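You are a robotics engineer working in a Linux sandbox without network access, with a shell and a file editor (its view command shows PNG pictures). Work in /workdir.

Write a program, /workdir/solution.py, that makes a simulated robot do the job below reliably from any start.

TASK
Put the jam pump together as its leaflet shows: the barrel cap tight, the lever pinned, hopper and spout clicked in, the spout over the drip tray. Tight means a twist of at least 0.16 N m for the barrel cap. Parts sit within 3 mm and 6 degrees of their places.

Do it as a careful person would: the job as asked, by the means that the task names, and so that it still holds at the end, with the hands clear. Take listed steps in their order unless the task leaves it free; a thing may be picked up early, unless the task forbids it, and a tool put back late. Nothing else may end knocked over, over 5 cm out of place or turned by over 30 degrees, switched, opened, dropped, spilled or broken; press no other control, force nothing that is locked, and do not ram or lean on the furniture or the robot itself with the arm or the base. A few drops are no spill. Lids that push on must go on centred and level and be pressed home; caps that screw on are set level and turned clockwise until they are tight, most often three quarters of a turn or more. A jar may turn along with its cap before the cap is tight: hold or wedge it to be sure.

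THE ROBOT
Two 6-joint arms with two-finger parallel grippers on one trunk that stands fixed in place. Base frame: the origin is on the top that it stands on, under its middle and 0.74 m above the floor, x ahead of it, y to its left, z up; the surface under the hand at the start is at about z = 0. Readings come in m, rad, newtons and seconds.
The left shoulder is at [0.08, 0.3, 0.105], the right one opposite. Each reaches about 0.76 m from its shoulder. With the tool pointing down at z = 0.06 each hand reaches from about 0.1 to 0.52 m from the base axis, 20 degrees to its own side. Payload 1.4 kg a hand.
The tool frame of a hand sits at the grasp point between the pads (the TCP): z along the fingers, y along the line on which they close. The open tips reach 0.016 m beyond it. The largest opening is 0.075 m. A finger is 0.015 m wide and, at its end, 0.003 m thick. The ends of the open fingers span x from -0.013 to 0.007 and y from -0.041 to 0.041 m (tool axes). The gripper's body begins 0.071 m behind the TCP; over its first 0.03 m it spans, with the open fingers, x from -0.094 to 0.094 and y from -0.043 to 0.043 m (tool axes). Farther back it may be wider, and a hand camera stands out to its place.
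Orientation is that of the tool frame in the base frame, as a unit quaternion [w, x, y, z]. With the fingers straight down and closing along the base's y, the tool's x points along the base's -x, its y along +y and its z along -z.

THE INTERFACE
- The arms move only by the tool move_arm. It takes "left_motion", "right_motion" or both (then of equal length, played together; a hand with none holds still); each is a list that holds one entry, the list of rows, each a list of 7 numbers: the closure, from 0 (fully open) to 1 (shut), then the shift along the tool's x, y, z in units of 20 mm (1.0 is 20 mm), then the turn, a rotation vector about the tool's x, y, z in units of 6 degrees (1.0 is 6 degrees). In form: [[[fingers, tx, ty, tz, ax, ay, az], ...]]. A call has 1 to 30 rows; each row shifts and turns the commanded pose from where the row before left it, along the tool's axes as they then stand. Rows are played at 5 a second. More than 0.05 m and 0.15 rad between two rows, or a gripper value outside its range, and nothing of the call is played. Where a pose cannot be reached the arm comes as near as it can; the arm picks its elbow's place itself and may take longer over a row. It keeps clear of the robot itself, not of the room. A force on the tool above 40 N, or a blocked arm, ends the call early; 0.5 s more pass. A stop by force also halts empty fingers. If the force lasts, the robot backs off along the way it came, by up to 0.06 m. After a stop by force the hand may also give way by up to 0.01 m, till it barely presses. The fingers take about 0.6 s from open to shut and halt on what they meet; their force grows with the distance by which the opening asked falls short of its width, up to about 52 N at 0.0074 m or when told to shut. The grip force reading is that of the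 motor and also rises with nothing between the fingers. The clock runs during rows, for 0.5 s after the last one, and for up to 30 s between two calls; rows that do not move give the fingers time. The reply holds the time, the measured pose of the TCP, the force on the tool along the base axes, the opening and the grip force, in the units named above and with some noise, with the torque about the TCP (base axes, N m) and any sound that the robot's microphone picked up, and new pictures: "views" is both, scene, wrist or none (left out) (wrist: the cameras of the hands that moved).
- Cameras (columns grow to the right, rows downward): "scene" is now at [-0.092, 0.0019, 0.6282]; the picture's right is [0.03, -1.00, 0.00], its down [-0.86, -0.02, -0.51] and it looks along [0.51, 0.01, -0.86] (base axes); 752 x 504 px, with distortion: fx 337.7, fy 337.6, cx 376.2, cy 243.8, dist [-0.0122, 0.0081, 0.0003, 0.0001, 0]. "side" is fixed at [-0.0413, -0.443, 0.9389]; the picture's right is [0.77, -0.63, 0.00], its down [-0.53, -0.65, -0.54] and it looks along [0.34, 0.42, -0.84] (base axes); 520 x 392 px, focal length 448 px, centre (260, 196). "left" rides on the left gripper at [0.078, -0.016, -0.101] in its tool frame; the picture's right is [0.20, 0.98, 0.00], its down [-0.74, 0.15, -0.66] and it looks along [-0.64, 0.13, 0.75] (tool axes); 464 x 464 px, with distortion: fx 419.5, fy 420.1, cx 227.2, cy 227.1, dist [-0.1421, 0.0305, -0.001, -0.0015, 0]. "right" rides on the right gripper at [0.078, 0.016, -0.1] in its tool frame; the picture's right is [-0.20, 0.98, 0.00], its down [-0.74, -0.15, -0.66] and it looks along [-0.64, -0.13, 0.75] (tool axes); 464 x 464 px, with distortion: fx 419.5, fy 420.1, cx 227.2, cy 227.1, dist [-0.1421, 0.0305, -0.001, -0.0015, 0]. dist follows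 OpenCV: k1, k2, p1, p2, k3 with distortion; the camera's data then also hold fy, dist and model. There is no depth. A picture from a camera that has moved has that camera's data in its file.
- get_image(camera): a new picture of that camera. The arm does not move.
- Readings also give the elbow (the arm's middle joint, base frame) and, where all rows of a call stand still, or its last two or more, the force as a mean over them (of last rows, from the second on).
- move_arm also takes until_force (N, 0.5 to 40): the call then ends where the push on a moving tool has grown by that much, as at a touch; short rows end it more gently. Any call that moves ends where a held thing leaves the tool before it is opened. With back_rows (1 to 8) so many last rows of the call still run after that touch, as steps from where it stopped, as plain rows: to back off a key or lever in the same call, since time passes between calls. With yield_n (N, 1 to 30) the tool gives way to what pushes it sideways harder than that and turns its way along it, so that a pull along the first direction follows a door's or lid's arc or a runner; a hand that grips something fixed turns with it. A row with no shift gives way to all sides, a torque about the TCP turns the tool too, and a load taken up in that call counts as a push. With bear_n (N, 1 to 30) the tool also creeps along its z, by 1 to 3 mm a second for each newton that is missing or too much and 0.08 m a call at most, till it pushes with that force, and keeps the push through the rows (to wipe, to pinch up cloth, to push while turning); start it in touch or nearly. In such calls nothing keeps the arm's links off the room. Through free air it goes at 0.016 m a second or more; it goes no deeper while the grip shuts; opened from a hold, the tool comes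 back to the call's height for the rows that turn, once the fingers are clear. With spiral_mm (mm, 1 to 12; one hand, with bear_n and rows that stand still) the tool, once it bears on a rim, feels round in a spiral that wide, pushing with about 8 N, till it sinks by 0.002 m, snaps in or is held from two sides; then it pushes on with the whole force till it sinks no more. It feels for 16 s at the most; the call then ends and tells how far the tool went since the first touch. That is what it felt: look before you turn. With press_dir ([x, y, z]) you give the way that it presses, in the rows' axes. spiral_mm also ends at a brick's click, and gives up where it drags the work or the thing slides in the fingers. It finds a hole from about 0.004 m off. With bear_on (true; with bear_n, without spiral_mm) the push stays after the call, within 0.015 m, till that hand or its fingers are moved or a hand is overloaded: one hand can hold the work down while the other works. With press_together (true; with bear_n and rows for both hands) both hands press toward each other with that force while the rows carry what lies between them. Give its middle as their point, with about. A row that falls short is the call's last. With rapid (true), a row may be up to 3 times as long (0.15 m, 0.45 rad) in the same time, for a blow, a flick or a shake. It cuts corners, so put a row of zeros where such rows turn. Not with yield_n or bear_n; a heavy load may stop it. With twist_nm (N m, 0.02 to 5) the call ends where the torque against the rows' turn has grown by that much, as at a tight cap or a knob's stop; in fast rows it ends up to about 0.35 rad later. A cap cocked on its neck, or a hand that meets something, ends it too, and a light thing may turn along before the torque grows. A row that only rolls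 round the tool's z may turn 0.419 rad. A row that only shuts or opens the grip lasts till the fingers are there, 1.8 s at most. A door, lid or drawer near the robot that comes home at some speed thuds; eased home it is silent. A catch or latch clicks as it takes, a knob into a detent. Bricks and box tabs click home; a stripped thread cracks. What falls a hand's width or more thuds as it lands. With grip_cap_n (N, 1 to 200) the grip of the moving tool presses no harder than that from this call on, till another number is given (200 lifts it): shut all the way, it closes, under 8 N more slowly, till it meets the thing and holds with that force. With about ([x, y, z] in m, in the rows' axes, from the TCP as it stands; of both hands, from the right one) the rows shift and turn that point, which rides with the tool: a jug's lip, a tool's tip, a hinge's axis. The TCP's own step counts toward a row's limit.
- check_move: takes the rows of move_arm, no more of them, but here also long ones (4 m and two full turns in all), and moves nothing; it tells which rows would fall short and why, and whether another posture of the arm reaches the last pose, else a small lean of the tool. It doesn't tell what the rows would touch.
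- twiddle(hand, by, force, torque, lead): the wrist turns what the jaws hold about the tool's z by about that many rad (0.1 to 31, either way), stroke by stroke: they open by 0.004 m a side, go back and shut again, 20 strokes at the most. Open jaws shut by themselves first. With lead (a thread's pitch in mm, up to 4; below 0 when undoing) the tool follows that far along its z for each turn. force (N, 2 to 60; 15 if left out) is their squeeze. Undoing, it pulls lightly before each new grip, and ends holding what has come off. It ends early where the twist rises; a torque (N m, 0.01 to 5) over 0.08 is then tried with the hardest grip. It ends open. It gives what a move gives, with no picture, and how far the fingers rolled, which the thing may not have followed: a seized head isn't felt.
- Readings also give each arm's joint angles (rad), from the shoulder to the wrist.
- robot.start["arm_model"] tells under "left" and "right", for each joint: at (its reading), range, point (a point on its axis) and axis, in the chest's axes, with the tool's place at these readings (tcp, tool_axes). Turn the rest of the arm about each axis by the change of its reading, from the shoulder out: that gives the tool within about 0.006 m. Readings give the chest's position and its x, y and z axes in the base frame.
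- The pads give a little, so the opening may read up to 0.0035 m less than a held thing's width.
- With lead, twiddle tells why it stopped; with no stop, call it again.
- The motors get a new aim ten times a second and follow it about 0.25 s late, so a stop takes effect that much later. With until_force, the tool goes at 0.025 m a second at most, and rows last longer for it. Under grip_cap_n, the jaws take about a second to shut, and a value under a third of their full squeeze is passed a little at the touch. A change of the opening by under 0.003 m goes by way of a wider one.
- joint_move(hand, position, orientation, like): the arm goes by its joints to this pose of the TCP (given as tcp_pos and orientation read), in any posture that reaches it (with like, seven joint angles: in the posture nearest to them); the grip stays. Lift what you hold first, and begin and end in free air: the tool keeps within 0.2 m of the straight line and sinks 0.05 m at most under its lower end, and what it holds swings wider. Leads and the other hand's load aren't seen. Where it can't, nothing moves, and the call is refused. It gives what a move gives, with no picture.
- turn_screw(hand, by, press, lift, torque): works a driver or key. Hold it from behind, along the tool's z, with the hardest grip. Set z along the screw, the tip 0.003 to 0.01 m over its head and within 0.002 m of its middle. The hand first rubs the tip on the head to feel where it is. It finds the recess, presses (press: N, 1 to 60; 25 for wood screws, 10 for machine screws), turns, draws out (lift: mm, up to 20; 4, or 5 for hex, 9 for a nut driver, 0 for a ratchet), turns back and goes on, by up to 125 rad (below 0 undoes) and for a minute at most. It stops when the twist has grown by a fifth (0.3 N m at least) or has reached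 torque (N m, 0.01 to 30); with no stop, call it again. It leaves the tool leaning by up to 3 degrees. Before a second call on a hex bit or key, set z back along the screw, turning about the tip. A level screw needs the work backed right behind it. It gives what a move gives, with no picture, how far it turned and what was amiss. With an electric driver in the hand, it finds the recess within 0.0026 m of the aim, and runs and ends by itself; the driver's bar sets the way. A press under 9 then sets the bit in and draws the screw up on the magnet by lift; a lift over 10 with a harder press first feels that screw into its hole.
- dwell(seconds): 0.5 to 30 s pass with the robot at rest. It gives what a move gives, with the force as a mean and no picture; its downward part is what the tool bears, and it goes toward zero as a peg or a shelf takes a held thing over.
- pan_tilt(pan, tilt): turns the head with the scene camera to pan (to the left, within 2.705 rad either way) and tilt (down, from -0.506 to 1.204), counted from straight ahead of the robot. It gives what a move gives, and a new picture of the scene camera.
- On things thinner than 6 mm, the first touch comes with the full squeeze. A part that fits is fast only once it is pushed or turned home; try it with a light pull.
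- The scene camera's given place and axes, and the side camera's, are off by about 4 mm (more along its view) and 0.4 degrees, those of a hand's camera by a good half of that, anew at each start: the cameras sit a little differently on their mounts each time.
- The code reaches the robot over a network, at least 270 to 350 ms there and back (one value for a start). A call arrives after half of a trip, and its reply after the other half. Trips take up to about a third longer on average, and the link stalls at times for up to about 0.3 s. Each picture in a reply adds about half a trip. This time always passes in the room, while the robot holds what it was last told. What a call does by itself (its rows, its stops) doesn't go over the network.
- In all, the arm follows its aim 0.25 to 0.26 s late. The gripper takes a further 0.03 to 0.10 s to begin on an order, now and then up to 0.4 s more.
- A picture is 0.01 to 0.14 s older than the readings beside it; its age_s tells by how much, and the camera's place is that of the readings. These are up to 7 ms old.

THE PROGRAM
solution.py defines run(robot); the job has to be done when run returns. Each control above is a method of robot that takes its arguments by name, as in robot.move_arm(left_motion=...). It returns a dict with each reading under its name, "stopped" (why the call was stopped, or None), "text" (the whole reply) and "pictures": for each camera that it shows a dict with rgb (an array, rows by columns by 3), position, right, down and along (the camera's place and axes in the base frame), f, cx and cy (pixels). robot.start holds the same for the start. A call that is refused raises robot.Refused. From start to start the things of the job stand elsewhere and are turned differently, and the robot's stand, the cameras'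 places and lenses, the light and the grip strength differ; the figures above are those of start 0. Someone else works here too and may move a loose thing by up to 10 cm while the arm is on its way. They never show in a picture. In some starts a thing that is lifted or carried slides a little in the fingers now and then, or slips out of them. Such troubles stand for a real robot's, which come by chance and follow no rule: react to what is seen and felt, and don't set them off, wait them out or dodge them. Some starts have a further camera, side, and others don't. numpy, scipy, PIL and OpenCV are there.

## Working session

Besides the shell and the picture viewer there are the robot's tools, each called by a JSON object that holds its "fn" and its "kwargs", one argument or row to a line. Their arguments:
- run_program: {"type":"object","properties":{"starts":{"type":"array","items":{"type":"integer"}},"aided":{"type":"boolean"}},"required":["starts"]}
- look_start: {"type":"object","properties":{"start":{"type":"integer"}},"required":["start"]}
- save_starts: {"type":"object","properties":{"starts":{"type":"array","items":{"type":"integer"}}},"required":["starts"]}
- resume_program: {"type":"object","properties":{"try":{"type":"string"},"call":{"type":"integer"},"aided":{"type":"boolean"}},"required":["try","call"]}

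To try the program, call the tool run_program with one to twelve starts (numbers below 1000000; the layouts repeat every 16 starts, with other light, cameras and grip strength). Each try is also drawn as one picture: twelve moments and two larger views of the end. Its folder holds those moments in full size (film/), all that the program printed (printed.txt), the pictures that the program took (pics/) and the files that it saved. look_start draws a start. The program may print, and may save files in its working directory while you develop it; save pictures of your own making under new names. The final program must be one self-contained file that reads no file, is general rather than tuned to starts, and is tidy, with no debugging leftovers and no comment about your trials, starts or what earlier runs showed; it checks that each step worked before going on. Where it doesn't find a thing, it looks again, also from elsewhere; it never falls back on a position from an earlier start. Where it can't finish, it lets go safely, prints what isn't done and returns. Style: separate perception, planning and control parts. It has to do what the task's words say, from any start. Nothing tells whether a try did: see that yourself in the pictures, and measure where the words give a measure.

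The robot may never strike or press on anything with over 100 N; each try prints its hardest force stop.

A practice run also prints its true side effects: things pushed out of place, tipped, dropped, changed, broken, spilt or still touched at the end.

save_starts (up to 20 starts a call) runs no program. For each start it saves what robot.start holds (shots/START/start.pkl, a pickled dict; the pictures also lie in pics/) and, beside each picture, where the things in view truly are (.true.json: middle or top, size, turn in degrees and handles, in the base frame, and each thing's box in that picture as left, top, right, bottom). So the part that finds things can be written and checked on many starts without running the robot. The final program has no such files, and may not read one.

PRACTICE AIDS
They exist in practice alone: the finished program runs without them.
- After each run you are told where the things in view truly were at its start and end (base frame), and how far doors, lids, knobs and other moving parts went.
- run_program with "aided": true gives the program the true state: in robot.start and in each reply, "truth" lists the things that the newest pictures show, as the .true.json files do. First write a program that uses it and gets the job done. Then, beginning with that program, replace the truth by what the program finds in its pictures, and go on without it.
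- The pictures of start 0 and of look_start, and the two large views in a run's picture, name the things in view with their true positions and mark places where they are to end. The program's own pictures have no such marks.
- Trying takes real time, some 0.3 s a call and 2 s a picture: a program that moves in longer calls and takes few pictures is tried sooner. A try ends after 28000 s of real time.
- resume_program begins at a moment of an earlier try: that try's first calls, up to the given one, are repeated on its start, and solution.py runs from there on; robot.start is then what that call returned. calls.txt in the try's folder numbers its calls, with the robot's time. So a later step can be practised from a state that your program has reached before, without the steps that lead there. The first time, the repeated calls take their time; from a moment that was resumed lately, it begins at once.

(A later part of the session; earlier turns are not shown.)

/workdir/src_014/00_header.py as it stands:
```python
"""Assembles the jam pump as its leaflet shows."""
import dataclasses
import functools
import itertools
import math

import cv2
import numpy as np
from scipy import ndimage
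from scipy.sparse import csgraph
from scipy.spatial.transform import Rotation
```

```bash
cd /workdir; wc -l src/*.py; cat src/00_header.py src/10_geometry.py src/20_shapes.py
```

```text
    15 src/00_header.py
   195 src/10_geometry.py
   177 src/20_shapes.py
   175 src/22_parts.py
    89 src/24_body.py
   198 src/30_edges.py
   149 src/32_belief.py
   140 src/34_tracking.py
   329 src/36_finding.py
   170 src/40_room.py
   139 src/42_steps.py
   289 src/44_planner.py
   264 src/50_arms.py
   591 src/60_job.py
  2920 total
"""Assembles the jam pump as its leaflet shows."""
import contextlib
import copy
import dataclasses
import functools
import itertools
import math
import re

import cv2
import numpy as np
from scipy import ndimage
from scipy.spatial.distance import cdist
from scipy.spatial.transform import Rotation

# ======================================================================================
# Geometry: rigid transforms and the arms' kinematics
# ======================================================================================

MM = 1e-3
DEG = math.pi / 180
EX, EY, EZ = np.eye(3)
HANDS = ("left", "right")
SIDE = {"left": -1.0, "right": 1.0}
OTHER = {"left": "right", "right": "left"}


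def unit(v):
    return np.asarray(v, float) / np.linalg.norm(v)


def wrap(angle):
    return (angle + math.pi) % (2 * math.pi) - math.pi


def skew(v):
    return np.array([[0, -v[2], v[1]], [v[2], 0, -v[0]], [-v[1], v[0], 0.0]])


def rot(vector):
    return cv2.Rodrigues(np.asarray(vector, float))[0]


def rotvec(matrix):
    return Rotation.from_matrix(matrix[:3, :3]).as_rotvec()


def rot_between(a, b):
    """The smallest rotation that takes direction a to direction b."""
    axis = np.cross(a, b)
    return rot(axis / (np.linalg.norm(axis) + 1e-12) * math.atan2(np.linalg.norm(axis), np.dot(a, b)))


def pose(position=(0, 0, 0), rotation=None):
    out = np.eye(4)
    out[:3, 3] = position
    if rotation is not None:
        out[:3, :3] = rotation
    return out


def flat_pose(x, y, yaw, z=0.0):
    return pose((x, y, z), rot(EZ * yaw))


def turn(axis, angle):
    return pose(rotation=rot(np.asarray(axis, float) * angle))


def inv(frame):
    return pose(-frame[:3, :3].T @ frame[:3, 3], frame[:3, :3].T)


def apply(frame, points):
    return np.asarray(points, float) @ frame[:3, :3].T + frame[:3, 3]


def yaw_of(frame):
    return math.atan2(frame[1, 0], frame[0, 0])


def tilt_of(frame):
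    return math.acos(np.clip(frame[2, 2], -1, 1))


def exp6(delta):
    return pose(delta[:3], rot(delta[3:]))


def log6(frame):
    return np.r_[frame[:3, 3], rotvec(frame)]


def adjoint(frame):
    """Carries a small motion from the frame's own axes to those that the frame is given in."""
    out = np.zeros((6, 6))
    out[:3, :3] = out[3:, 3:] = frame[:3, :3]
    out[:3, 3:] = skew(frame[:3, 3]) @ frame[:3, :3]
    return out


def spread(shift, angle):
    """Covariance of a pose from its standard deviations in mm and degrees."""
    return np.diag(np.r_[np.ones(3) * shift * MM, np.ones(3) * angle * DEG] ** 2)


def blend(a, b, share):
    return pose(a[:3, 3] + share * (b[:3, 3] - a[:3, 3]), a[:3, :3] @ rot(share * rotvec(inv(a) @ b)))


def gap(a, b):
    """Distance and angle between two poses."""
    return np.linalg.norm(a[:3, 3] - b[:3, 3]), np.linalg.norm(rotvec(inv(a) @ b))


def shifted(frame, offset):
    return pose(frame[:3, 3] + offset, frame[:3, :3])


UPPER_ARM, FOREARM, FOREARM_BEND, WRIST_LINK = 0.264, math.hypot(0.06, 0.245), math.atan2(0.06, 0.245), 0.074
WRIST_TO_TCP = np.array([0.044, 0.0, 0.1663])
JOINT_LOW = np.array([-2.583, -1.536, 0.035, -1.536, -1.536, -2.059])
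JOINT_HIGH = np.array([3.019, 2.059, 3.054, 1.536, 1.536, 2.059])


def arm_root(hand):
    return np.array([0.06, -0.3 * SIDE[hand], 0.0])


def _axis_rotations(axis, angles):
    i, j = (axis + 1) % 3, (axis + 2) % 3
    out = np.zeros(np.shape(angles) + (3, 3))
    out[..., axis, axis] = 1
    out[..., i, i] = out[..., j, j] = np.cos(angles)
    out[..., j, i] = np.sin(angles)
    out[..., i, j] = -out[..., j, i]
    return out


def link_frames(hand, q):
    """Frames (..., 7, 4, 4) at the six joints and at the TCP, for joint angles (..., 6)."""
    q, s = np.asarray(q, float), SIDE[hand]
    chain = ((arm_root(hand), 2, s * q[..., 0]), ((0.02, 0, 0.105), 1, q[..., 1]), ((0, 0, UPPER_ARM), 1, q[..., 2]),
             ((-0.06, 0, 0.245), 1, q[..., 3]), ((0, 0, WRIST_LINK), 0, s * q[..., 4]), ((0, 0, 0), 2, s * q[..., 5]),
             (WRIST_TO_TCP, 2, 0 * q[..., 5]))
    out = np.zeros(q.shape[:-1] + (7, 4, 4))
    out[..., 3, 3] = 1
    rotation, position = np.eye(3), np.zeros(3)
    for k, (offset, axis, angle) in enumerate(chain):
        position = position + rotation @ np.asarray(offset, float)
        rotation = rotation @ _axis_rotations(axis, angle)
        out[..., k, :3, :3], out[..., k, :3, 3] = rotation, position
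    return out


def forward(hand, q):
    return link_frames(hand, q)[..., 6, :, :]


def inverse(hand, tool):
    """Joint angles (..., 6) for tool poses (..., 4, 4); NaN where the arm is too short."""
    s, rotation = SIDE[hand], tool[..., :3, :3]
    wrist = tool[..., :3, 3] - rotation @ WRIST_TO_TCP - arm_root(hand)
    swing = np.arctan2(wrist[..., 1], wrist[..., 0])
    m = _axis_rotations(2, -swing) @ rotation
    pitch = (np.arctan2(m[..., 0, 2], m[..., 2, 2]) + 0.5) % (2 * math.pi) - 0.5
    out = np.hypot(wrist[..., 0], wrist[..., 1]) - 0.02 - WRIST_LINK * np.sin(pitch)
    up = wrist[..., 2] - 0.105 - WRIST_LINK * np.cos(pitch)
    cosine = (out ** 2 + up ** 2 - UPPER_ARM ** 2 - FOREARM ** 2) / (2 * UPPER_ARM * FOREARM)
    bend = np.where(np.abs(cosine) <= 1, np.arccos(np.clip(cosine, -1, 1)), np.nan)
    lean = np.arctan2(out, up) - np.arctan2(FOREARM * np.sin(bend), UPPER_ARM + FOREARM * np.cos(bend))
    elbow = bend + FOREARM_BEND
    return np.stack([s * swing, lean, elbow, pitch - lean - elbow, s * np.arcsin(np.clip(-m[..., 1, 2], -1, 1)),
                     s * np.arctan2(m[..., 1, 0], m[..., 1, 1])], -1)


def joint_margin(q):
    """How far the joints are from their ends, in rad; a nearly straight elbow counts as an end."""
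    room = np.minimum(q - JOINT_LOW, JOINT_HIGH - q)
    room[..., 2] = np.minimum(room[..., 2], 0.5 * (q[..., 2] - FOREARM_BEND - 0.15))
    return np.nan_to_num(room.min(-1), nan=-1.0)



STIFFNESS = np.array([80.0, 80.0, 80.0, 10.0, 10.0, 10.0])
LINK_MASSES = ((1, (0, 0, 0.13), 1.5), (2, (-0.05, 0, 0.13), 1.0), (3, (-0.03, 0, 0.04), 0.45),
               (4, (0, 0, 0.01), 0.37), (5, (0, 0, 0.07), 0.7))


def joint_axes(hand, frames):
    s = SIDE[hand]
    return np.stack([sign * frames[..., k, :3, axis]
                     for k, (axis, sign) in enumerate(((2, s), (1, 1), (1, 1), (1, 1), (0, s), (2, s)))], -2)


def arm_jacobian(hand, frames, point):
    """Velocity of a point that rides with the tool, and the tool's rate of turn, for each joint."""
    axes = joint_axes(hand, frames)
    return np.r_[np.cross(axes, point - frames[:6, :3, 3]).T, axes.T]


def gravity_torques(hand, frames):
    axes, torques = joint_axes(hand, frames), np.zeros(frames.shape[:-3] + (6,))
    for link, centre, mass in LINK_MASSES:
        where = frames[..., link, :3, :3] @ np.array(centre) + frames[..., link, :3, 3]
        lever, axis = where[..., None, :] - frames[..., :link + 1, :3, 3], axes[..., :link + 1, :]
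        torques[..., :link + 1] += 9.81 * mass * (axis[..., 1] * lever[..., 0] - axis[..., 0] * lever[..., 1])
    return torques


# ======================================================================================
# Shapes: edges that a camera can see and solids that hide them (written in mm)
# ======================================================================================

class Shape:
    """A rigid thing as sampled edges, round outlines, and the boxes and cylinders that fill it.

    The first `opaque` solids (all, if that is None) block the view. Each solid is also kept as a convex patch with
    the colour that is set when it is added; later patches cover earlier ones.
    """

    def __init__(self, spacing=2.0, colour=None):
        self.spacing = spacing
        self.points, self.tangents = np.zeros((0, 3)), np.zeros((0, 3))
        self.limbs, self.spheres, self.solids, self.patches = [], [], [], []
        self.opaque, self.colour = None, colour

    def _edge(self, points, tangents):
        self.points = np.r_[self.points, np.asarray(points) * MM]
        self.tangents = np.r_[self.tangents, tangents]

    def _count(self, length):
        return max(2, int(length / self.spacing + 0.37))

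    def line(self, a, b, trim=0.0):
        a, b = np.array(a, float), np.array(b, float)
        along = unit(b - a)
        a, b = a + trim * along, b - trim * along
        n = self._count(np.linalg.norm(b - a))
        self._edge(a + np.outer((np.arange(n) + 0.5) / n, b - a), np.tile(along, (n, 1)))

    def rectangle(self, x0, x1, y0, y1, z, trim=0.0):
        corners = [(x0, y0, z), (x1, y0, z), (x1, y1, z), (x0, y1, z)]
        for k in range(4):
            self.line(corners[k - 1], corners[k], trim)

    def circle(self, centre, radius, axis=EZ, arc=(0.0, 2 * math.pi)):
        n = max(4, self._count(radius * (arc[1] - arc[0])))
        angle = arc[0] + (np.arange(n) + 0.5) / n * (arc[1] - arc[0])
        frame = rot_between(EZ, axis)
        outward = np.c_[np.cos(angle), np.sin(angle), 0 * angle] @ frame.T
        self._edge(np.asarray(centre) + radius * outward, np.cross(axis, outward))

    def limb(self, a, b, radius_a, radius_b=None):
        """The outline of a cylinder or cone from a to b."""
        a, b = np.array(a, float), np.array(b, float)
        radius_b = radius_a if radius_b is None else radius_b
        self.limbs.append((a * MM, b * MM, radius_a * MM, radius_b * MM, self._count(np.linalg.norm(b - a))))

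    def sphere(self, centre, radius):
        centre = np.array(centre, float)
        self.spheres.append((centre * MM, radius * MM))
        self.cylinder(centre - 0.7 * radius * EZ, centre + 0.7 * radius * EZ, 0.7 * radius)

    def solid(self, is_round, frame, half):
        angle = np.arange(16) * math.pi / 8
        rim = np.c_[np.cos(angle), np.sin(angle)] if is_round else [(1, 1), (1, -1), (-1, 1), (-1, -1)]
        self.solids.append((is_round, frame, half))
        self.patches.append((self.colour, apply(frame, np.array([(*xy, z) for xy in rim for z in (-1, 1)]) * half)))

    def box(self, x0, x1, y0, y1, z0, z1):
        low, high = np.array([x0, y0, z0]) * MM, np.array([x1, y1, z1]) * MM
        self.solid(False, pose((low + high) / 2), (high - low) / 2)

    def cylinder(self, a, b, radius):
        a, b = np.array(a, float) * MM, np.array(b, float) * MM
        half = np.array([radius * MM, radius * MM, np.linalg.norm(b - a) / 2])
        self.solid(True, pose((a + b) / 2, rot_between(EZ, unit(b - a))), half)

    def rod(self, a, b, radius):
        self.cylinder(a, b, radius)
        self.limb(a, b, radius)

    def slab(self, x0, x1, y0, y1, z0, z1, radius):
        """A box with rounded edges; its outline depends on where it is seen from."""
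        r = radius
        self.box(x0 + r, x1 - r, y0 + r, y1 - r, z0, z1)
        self.box(x0, x1, y0 + r, y1 - r, z0 + r, z1 - r)
        self.box(x0 + r, x1 - r, y0, y1, z0 + r, z1 - r)
        corners = [(x0 + r, y0 + r), (x1 - r, y0 + r), (x1 - r, y1 - r), (x0 + r, y1 - r)]
        for k in range(4):
            self.limb((*corners[k - 1], z1 - r), (*corners[k], z1 - r), r)
            self.limb((*corners[k], z0 + r), (*corners[k], z1 - r), r)

    def rounded_rectangle(self, a, b, radius, z):
        for k, (x, y) in enumerate(((1, 1), (-1, 1), (-1, -1), (1, -1))):
            self.circle((x * (a - radius), y * (b - radius), z), radius, arc=(k * math.pi / 2, (k + 1) * math.pi / 2))
        for sign in (-1, 1):
            self.line((sign * a, radius - b, z), (sign * a, b - radius, z))
            self.line((radius - a, sign * b, z), (a - radius, sign * b, z))

    def drum(self, x, y, radius, z0, z1, rims=()):
        """An upright cylinder with its outline, and circles given as (radius, height)."""
        self.cylinder((x, y, z0), (x, y, z1), radius)
        self.limb((x, y, z0), (x, y, z1), radius)
        for r, z in rims:
            self.circle((x, y, z), r)

    def _limbs(self):
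        """One row for each sample of an outline: start, end, both radii and the share of the way."""
        rows = [np.r_[a, b, ra, rb, (k + 0.5) / n] for a, b, ra, rb, n in self.limbs for k in range(n)]
        return np.array(rows).reshape(-1, 9)

    def _solids(self):
        is_round, frames, halves = (np.array(column) for column in zip(*self.solids))
        return is_round, frames[:, :3, :3], frames[:, None, :3, 3], halves[:, None]

    def cloud(self):
        """Points on the surface, about a centimetre apart."""
        points = np.concatenate([self.edges_from(eye)[0] for eye in (EX, EY, EX + EY, EX - EY)])
        return points[np.unique(np.rint(points / 0.009), axis=0, return_index=True)[1]]

    def bounds(self):
        _, axes, middles, halves = self._solids
        reach = halves @ np.abs(axes).transpose(0, 2, 1)
        return (middles - reach).min((0, 1)), (middles + reach).max((0, 1))

    def distance(self, points):
        """How far each point is from the nearest solid; negative inside."""
        is_round, axes, middles, halves = self._solids
        local = np.abs((points - middles) @ axes)
        local[is_round, :, 0] = np.hypot(local[is_round, :, 0], local[is_round, :, 1])
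        local[is_round, :, 1] = 0
        beyond = local - halves
        inside = np.minimum(np.maximum(np.maximum(beyond[..., 0], beyond[..., 1]), beyond[..., 2]), 0)
        outside = np.maximum(beyond, 0)
        return (np.sqrt(np.einsum("kni,kni->kn", outside, outside)) + inside).min(0)

    def edges_from(self, eye):
        """Edge points and their tangents, with the outlines as they are seen from eye."""
        points, tangents = [self.points], [self.tangents]
        a, b, ra, rb, share = np.split(self._limbs, (3, 6, 7, 8), axis=1)
        length = np.linalg.norm(b - a, axis=1, keepdims=True)
        axis = (b - a) / length
        along = ((eye - a) * axis).sum(1, keepdims=True)
        across = eye - a - axis * along
        reach = np.linalg.norm(across, axis=1, keepdims=True) + 1e-9
        cosine = (ra + (rb - ra) / length * along) / reach
        seen = np.abs(cosine[:, 0]) < 1
        aside = np.sqrt(np.maximum(1 - cosine ** 2, 0)) * np.cross(axis, across)
        for sign in (-1, 1):
            outward = (cosine * across + sign * aside) / reach
            start, run = a + ra * outward, b - a + (rb - ra) * outward
            points.append((start + share * run)[seen])
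            tangents.append((run / np.linalg.norm(run, axis=1, keepdims=True))[seen])
        for centre, radius in self.spheres:
            sight = unit(eye - centre)
            angle = np.arange(32) * math.pi / 16
            outward = np.c_[np.cos(angle), np.sin(angle), 0 * angle] @ rot_between(EZ, sight).T
            lean = radius / np.linalg.norm(eye - centre)
            points.append(centre + radius * (math.sqrt(1 - lean ** 2) * outward + lean * sight))
            tangents.append(np.cross(sight, outward))
        return np.concatenate(points), np.concatenate(tangents)

    def hides(self, points, eye, grow):
        """Which points have one of the solids, grown by that much, between them and the eye."""
        if not self.solids:
            return np.zeros(len(points), bool)
        is_round, axes, middles, halves = (column[:self.opaque] for column in self._solids)
        start, ray = (points - middles) @ axes, (eye - points) @ axes + 1e-10
        halves = np.maximum(halves + grow, 0.1 * MM)
        first, second = (-halves - start) / ray, (halves - start) / ray
        near, far = np.minimum(first, second), np.maximum(first, second)
        enter = np.maximum(np.maximum(near[..., 0], near[..., 1]), np.maximum(near[..., 2], 0))
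        leave = np.minimum(np.minimum(far[..., 0], far[..., 1]), np.minimum(far[..., 2], 1))
        (x, y), (dx, dy) = start[is_round].transpose(2, 0, 1)[:2], ray[is_round].transpose(2, 0, 1)[:2]
        a, b = dx * dx + dy * dy, dx * x + dy * y
        root = np.sqrt(np.maximum(b * b - a * (x * x + y * y - halves[is_round, :, 0] ** 2), 0))
        enter[is_round] = np.maximum(enter[is_round], (-b - root) / a)
        leave[is_round] = np.minimum(leave[is_round], (-b + root) / a)
        return ((enter < leave) & (leave < 1)).any(0)
```

```bash
cd /workdir; cat src/60_job.py | head -520
```

```text
# ======================================================================================
# Control, part 2: taking, carrying and fitting parts
# ======================================================================================

FEELING_FORCE, RESTING_FORCE = 2.5, 1.5
SEARCH = [(0.0, 0.0)] * 2 + [(radius * math.sin(2 * math.pi * k / count), radius * math.cos(2 * math.pi * k / count))
                             for radius, order in ((0.002, (0, 3, 1, 4, 2, 5)), (0.0038, range(8)))
                             for count in [len(order)] for k in order]
THREAD_PITCH, CAP_RELEASE = 0.002, 0.064
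SEATED_TWIST, TIGHT_TWIST, TIGHTENING_TWIST, TIGHTENING_GRIP = 0.16, 0.28, 0.5, 45.0


def slide_spread(sits, slide, angle):
    """Covariance of a held part that may have slid and pivoted between the pads, from mm and degrees."""
    in_tool = adjoint(inv(sits))
    return in_tool @ spread(np.array([slide, 0.1 * slide + 0.1, slide]), np.array([0.4, 1, 0.3]) * angle) @ in_tool.T


class Gone(Trouble):
    """A part is not where it was believed to be."""

    def __init__(self, name):
        super().__init__(f"the {name} is not where it was")
        self.name = name


class Hands:
    """The moves that the job is made of, each guided and checked by the hand's camera."""

    def __init__(self, link, planner, tracker):
        self.link, self.arms, self.belief, self.planner, self.tracker = link, link.arms, link.belief, planner, tracker

    def route(self, hand, goal):
        arm, name = self.arms[hand], self.belief.held(hand)
        load = apply(self.belief.local(name), SHAPES[name].cloud) if name else None
        return PathFinder(self.planner.room(hand), arm.q, goal, arm.width, load).find()

    def travel(self, hand, goal):
        waypoints = self.route(hand, goal)
        if waypoints is None:
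            raise Trouble(f"the {hand} arm finds no free way")
        self.arms[hand].follow(waypoints)

    def park(self, hand):
        if np.abs(self.arms[hand].q - PARKED).max() > 0.05:
            self.travel(hand, PARKED)

    def reach(self, hand, tool, alone=True):
        if alone:
            self.park(OTHER[hand])
        goal = self.arms[hand].model.joints(tool)
        if joint_margin(goal[None])[0] < 0.02:
            raise Trouble(f"the {hand} arm does not reach")
        self.travel(hand, goal)
        self.arms[hand].anchor()

    def _close_in(self, move, up):
        """Brings the open fingers round the part, down the direction up, looking at it again on the way."""
        arm, name, belief = self.arms[move.hand], move.step.name, self.belief
        if belief.parents[name] is None:
            belief.loosen(name, lying_spread(name, belief.where(name), 3, 3))
        height = STANDOFF
        for _ in range(6):
            picture, before = arm.look(), move.tool(belief.where(name))
            if not self.tracker.follow(picture, name) and self.tracker.misses(picture, name):
                raise Gone(name)
            self.tracker.follow_all(picture, (name,))
            if gap(before, move.tool(belief.where(name)))[0] < (0.006 if height == STANDOFF else 0.003):
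                height = 0.02 if height == STANDOFF else 0.0
            arm.way_out = (STANDOFF - height) * up
            arm.settle(shifted(move.tool(belief.where(name)), height * up), tolerance=0.8 * MM + 0.06 * height)
            if not height:
                return
        raise Gone(name)

    def take(self, move):
        """Grasps a part on the table, on the pump or in the other hand, and finds how it sits in the fingers."""
        arm, step, belief = self.arms[move.hand], move.step, self.belief
        giver, up = OTHER[move.hand], EZ
        if move.meeting is not None:
            self.reach(giver, move.meeting @ inv(belief.local(step.name)))
            self.look_at_load(giver)
            up = belief.where(step.name)[:3, 2]
        arm.open(move.opening)
        self.reach(move.hand, shifted(move.tool(belief.where(step.name)), STANDOFF * up), alone=move.meeting is None)
        self._close_in(move, up)
        offset = log6(inv(arm.tool) @ belief.where(step.name) @ move.turn @ move.grasp)
        if not arm.shut(step.squeeze, step.width):
            arm.open(move.opening)
            raise Gone(step.name)
        sits = exp6(offset * (1, 0, 1, 0, 1, 0)) @ inv(move.grasp)
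        belief.put(step.name, move.hand, sits, slide_spread(sits, 1.0, 2.0) + spread(0.3, 1.0))
        if move.meeting is not None:
            arm.way_out, self.arms[giver].way_out = None, -STANDOFF * self.arms[giver].tool[:3, 2]
            self.arms[giver].open(self.arms[giver].width + 0.014)
            self.arms[giver].withdraw()
        if not self.finishes_in_place(step):
            arm.withdraw()
        self.look_at_load(move.hand)

    def finishes_in_place(self, step):
        """A part that is in its opening stays there, unless its catch has to be set anew."""
        return step.has_entered(self.belief) and not step.clicks

    def look_at_load(self, hand):
        """Takes a picture and finds the held part in it, allowing for a slide in the fingers."""
        name, picture = self.belief.held(hand), self.arms[hand].look()
        self.belief.loosen(name, slide_spread(self.belief.local(name), 0.2, 0.4))
        self.tracker.follow_held(picture, name, slide_spread(self.belief.local(name), 4.5, 9))
        return picture

    def push(self, hand, goal, point, way, inside, most):
        """Feeds a point of the tool toward where goal puts it, till it clicks or is stuck; gently till it is inside."""
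        arm, force, clicks = self.arms[hand], 0.0, STEP[self.belief.held(hand)].clicks
        short = (apply(goal, point) - apply(arm.tool, point)) @ way
        if clicks:
            self.link.catch = None
        for _ in range(60):
            stride = 0.008 if 0.012 < short < inside else 0.003
            reached = arm.bear(shifted(goal, (stride - short) * way), point, force * way)
            before, short = short, (apply(goal, point) - apply(reached, point)) @ way
            limit = most if short < inside else FEELING_FORCE
            if clicks and self.link.catch == "shut":
                arm.bear(reached, point, RESTING_FORCE * way)
                return
            if short < -0.008 or (before - short < 0.25 * stride and force >= limit):
                break
            if before - short < 0.25 * stride:
                force = min(limit, max(force + FEELING_FORCE, 1.4 * force))
        arm.relax()

    def let_go(self, hand, parent, away):
        """Opens the fingers as far as there is room, and draws the hand back; the part now hangs on parent."""
        arm, name = self.arms[hand], self.belief.held(hand)
        tool, stays = arm.tool, inv(self.belief.where(parent)) @ self.belief.where(name)
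        arm.way_out = away
        arm.open(max(self.planner.rater(hand, STEP[name]).widest(tool, away), arm.width + 0.003))
        self.belief.put(name, parent, stays, spread(1.5, 2))
        arm.settle(tool, tolerance=MM)
        arm.withdraw()

    def leave_on_pump(self, hand, step):
        self.let_go(hand, "base", -(step.hollow + step.entry + 0.02) * self.belief.where("base")[:3, :3] @ step.way)

    def lay_down(self, hand, rest):
        """Sets the held part on the table."""
        arm, name, belief = self.arms[hand], self.belief.held(hand), self.belief
        rest = rest @ self.planner.rater(hand, STEP[name]).picks(rest, STEP[name].loose, grasp=inv(belief.local(name)))[1][0]
        self.reach(hand, shifted(rest @ inv(belief.local(name)), STANDOFF * EZ))
        self.look_at_load(hand)
        goal, arm.way_out = rest @ inv(belief.local(name)), STANDOFF * EZ
        arm.settle(shifted(goal, 0.006 * EZ), tolerance=1.5 * MM)
        self.push(hand, goal, np.zeros(3), -EZ, 0.0, FEELING_FORCE)
        self.let_go(hand, None, STANDOFF * EZ)
        frame = flat_pose(*belief.where(name)[:2, 3], yaw_of(belief.where(name)))
        belief.put(name, None, frame, lying_spread(name, frame, 3, 4))
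        self.tracker.follow(arm.look(), name)

    def lower(self, hand):
        """Sets the held part down on whatever lies under it."""
        arm = self.arms[hand]
        with contextlib.suppress(Trouble):
            self.push(hand, shifted(arm.tool, -arm.tool[2, 3] * EZ), np.zeros(3), -EZ, 1.0, FEELING_FORCE)
        self.let_go(hand, None, STANDOFF * EZ)

    def insert(self, hand, step):
        """Brings the held part to its place on the pump and feeds it in, feeling round for the opening if need be.

        Returns how far it stays short of its goal.
        """
        arm, belief, base = self.arms[hand], self.belief, self.belief.where("base")
        in_place, across = self.finishes_in_place(step), np.array([EX, np.cross(step.way, EX)])
        if in_place:
            place = min(step.goal @ step.goal_turns, key=lambda frame: gap(base @ frame, belief.where(step.name))[1])
        else:
            place = step.goal @ self.planner.rater(hand, step).places(base, inv(belief.local(step.name)))[1][0]

        def aim(offset=(0, 0)):
            frame, sits = belief.where("base"), belief.local(step.name)
            return frame @ shifted(place, offset @ across) @ inv(sits), apply(sits, step.tip), frame[:3, :3] @ step.way

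        def line_up(offset, clear, looks):
            for _ in range(looks):
                picture = self.look_at_load(hand)
                self.tracker.follow(picture, "base")
                self.tracker.follow_all(picture, ("base", step.name))
                goal, point, way = aim(offset)
                miss = arm.miss(shifted(goal, -clear * way), point, way)
                arm.settle(shifted(goal, -clear * way), point, way)
                if miss < 0.8 * MM:
                    return

        goal, _, way = aim()
        if not in_place:
            self.reach(hand, shifted(goal, -(step.entry + 0.03) * way))
        clear, jams, arm.way_out = step.entry, 0, -(step.entry + 0.01) * way
        for tries, offset in enumerate(SEARCH):
            if tries or not in_place:
                line_up(offset, clear, 3 if tries < 2 else 1)
            goal, point, way = aim(offset)
            if not step.push:
                arm.glide(goal)
                return 0.0
            self.push(hand, goal, point, way, step.inside, step.push)
            if step.clicks and self.link.catch == "shut":
                return 0.0
            self.look_at_load(hand)
            goal, point, way = aim()
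            short = (apply(goal, point) - apply(arm.tool, point)) @ way
            if short < step.entered:
                return short
            jams += short < step.inside
            clear = step.entry if short < step.inside else min(step.entry, short + 0.005)
            arm.glide(shifted(arm.tool, (short - clear) * way))
            if jams > 3:
                break
        raise Trouble(f"the {step.name} does not go in")

    def seat_lever(self, hand, step):
        """Lowers the lever into the fork a little short of its place, and slides it back against the stop."""
        arm, back = self.arms[hand], self.belief.where("base")[:3, 0]
        short = self.insert(hand, dataclasses.replace(step, goal=shifted(step.goal, -LEVER_SHORT * EX)))
        self.push(hand, shifted(arm.tool, LEVER_SHORT * back), self.belief.local(step.name)[:3, 3], back, 0.0, FEELING_FORCE)
        return short

    def screw_on(self, hand, step):
        """Turns the cap clockwise, stroke by stroke, till it is tight."""
        arm, belief, rater = self.arms[hand], self.belief, self.planner.rater(hand, step)
        sits, base = belief.local(step.name), belief.where("base")
        point, height = sits[:3, 3], (inv(base) @ arm.tool @ sits)[2, 3]

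        def arc(stride):
            """Tool poses round the cap's axis, from where the hand is to as far as it gets."""
            cap = base @ flat_pose(*step.goal[:2, 3], yaw_of(inv(base) @ arm.tool @ sits), max(height, step.home[2, 3]))
            tools = np.array([cap @ turn(EZ, k * stride) @ inv(sits) for k in range(int(2.6 / abs(stride)))])
            return tools[:1 + np.argmin(np.r_[rater.rate(tools[1:, None], CAP_RELEASE) > 0.2, False])]

        def regrip(force, most):
            arm.relax()
            arm.open(CAP_RELEASE)
            arm.sweep(arc(7 * DEG)[:most], point, np.zeros(3))
            arm.settle(arc(DEG)[0], tolerance=MM)
            if not arm.shut(force, step.width):
                raise Trouble("the fingers lost the cap")

        def bears_twist():
            """Twists with a hard grip; the cap is tight if the twist builds up instead of turning it on."""
            regrip(TIGHTENING_GRIP, 7)
            borne = 0
            for _ in range(16):
                arm.bear(arc(DEG)[0], point, -2 * EZ, -TIGHTENING_TWIST * EZ)
                borne += arm.twist > TIGHT_TWIST
                if borne == 3:
                    return True
            return False

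        arm.lag.unload()
        for _ in range(20):
            tools = arc(-4 * DEG)
            for first in range(0, len(tools), 12):
                stop = arm.sweep(tools[first:first + 12], point, -3 * EZ, twist_nm=0.35)
                height -= THREAD_PITCH * len(tools[first:first + 12]) * 4 / 360
                if stop or arm.twist > SEATED_TWIST:
                    if bears_twist():
                        return arm.relax()
                    break
            regrip(step.squeeze, None)
        raise Trouble("the cap does not get tight")

    def fit(self, hand, step):
        """Puts the held part on the pump and makes it fast; returns whether it felt and sounded so."""
        short = self.seat_lever(hand, step) if step.name == "lever" else self.insert(hand, step)
        home = self.link.catch == "shut" if step.clicks else short < 0.004
        if not home and not step.has_entered(self.belief):
            raise Trouble(f"the {step.name} sticks on its way in")
        if home and step.name == "cap":
            self.screw_on(hand, step)
        self.leave_on_pump(hand, step)
        return home and self.link.catch != "open"

    def put_aside(self, hand, rest):
        name = self.belief.held(hand)
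        if name == "spout":
            self.insert(hand, dataclasses.replace(STEP[name], goal=inv(self.belief.where("base")) @ rest, push=FEELING_FORCE))
            self.leave_on_pump(hand, STEP[name])
        else:
            self.lay_down(hand, rest)


# ======================================================================================
# Control, part 3: moving the cameras to find things and to check them
# ======================================================================================

HEAD_VIEWS = ((0.0, 0.95), (0.6, 1.1), (-0.6, 1.1))  # pan from the pump's bearing, and tilt
FIRST_RISE = np.array([-0.03, 0.0, 0.15])


class Scout:
    """Aims the head and the hands' cameras."""

    def __init__(self, hands, finder):
        self.hands, self.finder, self.link, self.belief = hands, finder, hands.link, hands.belief
        self.arms, self.planner, self.tracker, self.lenses = hands.arms, hands.planner, hands.tracker, {}

    def _park(self):
        with self._wary():
            for hand in HANDS:
                self.hands.park(hand)

    def _head_picture(self, pan, tilt):
        picture = Picture(self.link.call("pan_tilt", pan=pan, tilt=tilt)["pictures"]["scene"], "scene camera")
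        self.belief.nominal["head"] = picture.frame
        picture.blocked = arms_mask(picture, self.belief)
        return picture

    def _head_pictures(self):
        """Pictures across the table, the first of them round the pump."""
        x, y = self.belief.where("base")[:2, 3]
        return (self._head_picture(math.atan2(y, x + 0.09) + pan, tilt) for pan, tilt in HEAD_VIEWS)

    def _look(self, hand, views):
        """A picture from the first of the views to which there is a way, or None."""
        self.hands.park(OTHER[hand])
        waypoints = next(filter(None, (self.hands.route(hand, q) for q in views[:3])), None)
        if waypoints is None:
            return None
        self.arms[hand].follow(waypoints)
        picture = self.arms[hand].look()
        picture.blocked |= arms_mask(picture, self.belief)
        self.tracker.follow(picture, "base", least_points=80)
        self.tracker.follow_all(picture, ("base",))
        return picture

    def _camera(self, hand, q):
        return self.belief.arm(hand).tool(q) @ self.belief.local(hand + " camera")

    @contextlib.contextmanager
    def _wary(self):
        """Keeps the hands above any part that is not found yet."""
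        self.planner.floor = max((np.ptp(SHAPES[name].bounds, axis=0)[2] for name in self.finder.missing), default=0.0)
        try:
            yield
        finally:
            self.planner.floor = 0.0

    def wake(self):
        """Finds how the hands' cameras sit, and takes the hands up and out of the head's view."""
        for hand, arm in self.arms.items():
            if arm.width < FULL_OPENING - MM:
                arm.open(FULL_OPENING)
            self.lenses[hand] = arm.look()
            self.tracker.follow_fingers(copy.copy(self.lenses[hand]), hand)
            arm.way_out = FIRST_RISE
            arm.withdraw()

    def survey(self):
        """Finds the pump and the parts, gauges both arms on the pump, and notes what else is in the way."""
        self._park()
        if "base" not in self.belief.parents and not any(
                self.finder.find_base(self._head_picture(pan, tilt)) for tilt in (0.95, 0.7, 1.15) for pan in (0, 0.5, -0.5)):
            raise Trouble("the pump's base is nowhere to be seen")
        overviews = []
        for picture in self._head_pictures():
            for name in ("base", "leaflet"):
                self.tracker.follow(picture, name, least_points=60)
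            self.finder.scan(picture)
            overviews.append(picture)
        for hand in HANDS:
            self._gauge(hand)
        self._look_closer(14)
        for picture in overviews:
            self.belief.nominal["head"] = picture.frame
            self.planner.clutter += self.finder.search(picture).clutter()
        return True

    def _gauge(self, hand, count=6):
        """Looks at the pump's base from the postures that tell most about the arm's errors."""
        middle, scale = apply(self.belief.where("base"), (0.02, 0, 0.06)), np.linalg.inv(spread(0.6, 0.2))
        with self._wary():
            views = self.planner.views(hand, middle, 0.2, 0.33)
            views = (views if len(views) > 20 else self.planner.views(hand, middle, 0.3, 0.55))[:80]
            for _ in range(min(count, len(views))):
                gains = [np.linalg.slogdet(np.eye(6) + scale @ self.belief.expect(hand + " camera", "base", {hand: q})[1])[1]
                         - 0.3 * np.abs(q - self.arms[hand].q).max() for q in views]
                views = views[np.argsort(gains)[::-1]]
                self._look(hand, views)
                views = views[1:]

    def _look_closer(self, most):
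        """Takes a hand's camera to wherever a missing part is likeliest, till all are found."""
        for _ in range(most):
            if not self.finder.missing:
                return
            with self._wary():
                focus, (points, chances), options = self.finder.focus(), self.finder.targets(), []
                near = np.linalg.norm(points - focus, axis=1) < 0.2
                for hand, farthest in itertools.product(HANDS, (0.3, CLOSE)):
                    for q in self.planner.views(hand, focus, farthest - 0.12, farthest, 0.6)[:20]:
                        worth = self.finder.clarity(self.lenses[hand], self._camera(hand, q), points[near]) @ chances[near]
                        options.append((worth, hand, q))
                options.sort(key=lambda option: -option[0])
                picture = options and self._look(options[0][1], [q for _, hand, q in options if hand == options[0][1]])
            if picture:
                self.finder.scan(picture)
            self.finder.give_up_on(focus)

    def glance(self):
        """Checks that the loose parts still lie where they did."""
        self.finder.check(next(self._head_pictures()))

    def search(self):
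        """Looks for the missing parts, first with the head and then from close by."""
        self._park()
        for picture in self._head_pictures():
            self.finder.check(picture)
            self.finder.scan(picture)
        self._look_closer(10)
        self.finder.has_new_loss = False

    def _views_of(self, step, hand):
        """Pictures of a part's place on the pump: from where the given hand is, and then from several sides."""
        if hand:
            picture = self.arms[hand].look()
            self.tracker.follow(picture, "base")
            yield picture
        points, taken = apply(self.belief.where("base") @ step.home, SHAPES[step.name].cloud), []
        target = points.mean(0)
        options = [(each, q, self._camera(each, q)) for each in HANDS
                   for q in self.planner.views(each, target, 0.16, 0.32, 1.05 if step.name == "ball" else 0.45)[:25]]

        def worth(option):
            eye = option[2][:3, 3]
            shown = self.finder.clarity(self.lenses[option[0]], option[2], points, step.name, -MM).mean()
            return shown + 0.5 * unit(eye - target)[2] + 0.2 * (option[0] == hand) + sum(cdist([eye], taken)[0] if taken else ())

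        for _ in range(min(3, len(options))):
            options.sort(key=worth, reverse=True)
            picture = self._look(options[0][0], [q for each, q, _ in options if each == options[0][0]])
            taken.append(options.pop(0)[2][:3, 3])
            if picture:
                yield picture

    def inspect(self, step, hand=None, slack=1.0):
        """Whether a part sits at its place on the pump; None if it does not show there."""
        belief, seen = self.belief, False
        if step.name == "ball":
            belief.put(step.name, "base", step.home, spread(0.5, 0.01))
            return any(map(self.finder.shows_ball, self._views_of(step, hand))) or None
        for picture in self._views_of(step, hand):
            belief.loosen(step.name, spread(1.0, 1.5))
            if self.tracker.follow(picture, step.name, least_points=15):
                short, beside, angle = step.misfit(belief.local(step.name))
                seen = True
                if math.hypot(short + step.sinks, beside) < 0.003 * slack and angle < 5 * DEG * slack:
                    return True
        return False if seen else None


# ======================================================================================
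# The job
# ======================================================================================

MOST_TROUBLES, MOST_MOVES = 8, 18


class Job:
    """Works through the leaflet, and starts a step afresh whenever something goes wrong."""

    def __init__(self, robot):
        self.belief = Belief()
        self.link, self.planner, tracker = Link(robot, self.belief), Planner(self.belief), Tracker(self.belief)
        self.hands, self.finder = Hands(self.link, self.planner, tracker), Finder(self.belief, tracker)
        self.scout, self.to_do = Scout(self.hands, self.finder), list(STEPS)
        self.fittings = 0           # how often the present part has seemed to go home
        self.pinching = None        # the hand that has picked up a toppled part
        self.grasp_failed = False   # whether there was trouble since the last grasp

    def run(self):
        try:
            self.scout.wake()
            self._persist(self.scout.survey)
            while self.to_do:
                self.fittings = 0
                self._persist(functools.partial(self._advance, self.to_do[0]))
                self.to_do.pop(0)
            print("The jam pump is put together.")
        except Trouble as trouble:
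            print(f"Stopped, because {trouble}. Not done: {', '.join(step.name for step in self.to_do)}.")
        self._finish()

    def _persist(self, action):
        """Repeats an action till it reports success."""
        troubles = 0
        for _ in range(MOST_MOVES):
            try:
                self._recover()
                if action():
                    return
            except Trouble as trouble:
                troubles, self.grasp_failed = troubles + 1, True
                if troubles > MOST_TROUBLES:
                    raise
                print(f"Trying again: {trouble}.")
                if isinstance(trouble, Gone) and self.belief.parents.get(trouble.name) not in HANDS:
                    self.finder.lose(trouble.name)
        raise Trouble("it takes too many moves")

    def _recover(self):
        """Frees the hands from wherever a trouble has left them; an empty hand goes first."""
        for hand in sorted(HANDS, key=lambda each: self.belief.held(each) is not None):
            arm, name = self.link.arms[hand], self.belief.held(hand)
            if name and STEP[name].has_entered(self.belief):
                self.hands.leave_on_pump(hand, STEP[name])
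            elif name and not arm.grips:
                arm.least_width = None
                self.finder.lose(name)
            elif arm.grips and not name:
                arm.open(arm.width + 0.014)
            if arm.way_out is not None:
                arm.relax()
```

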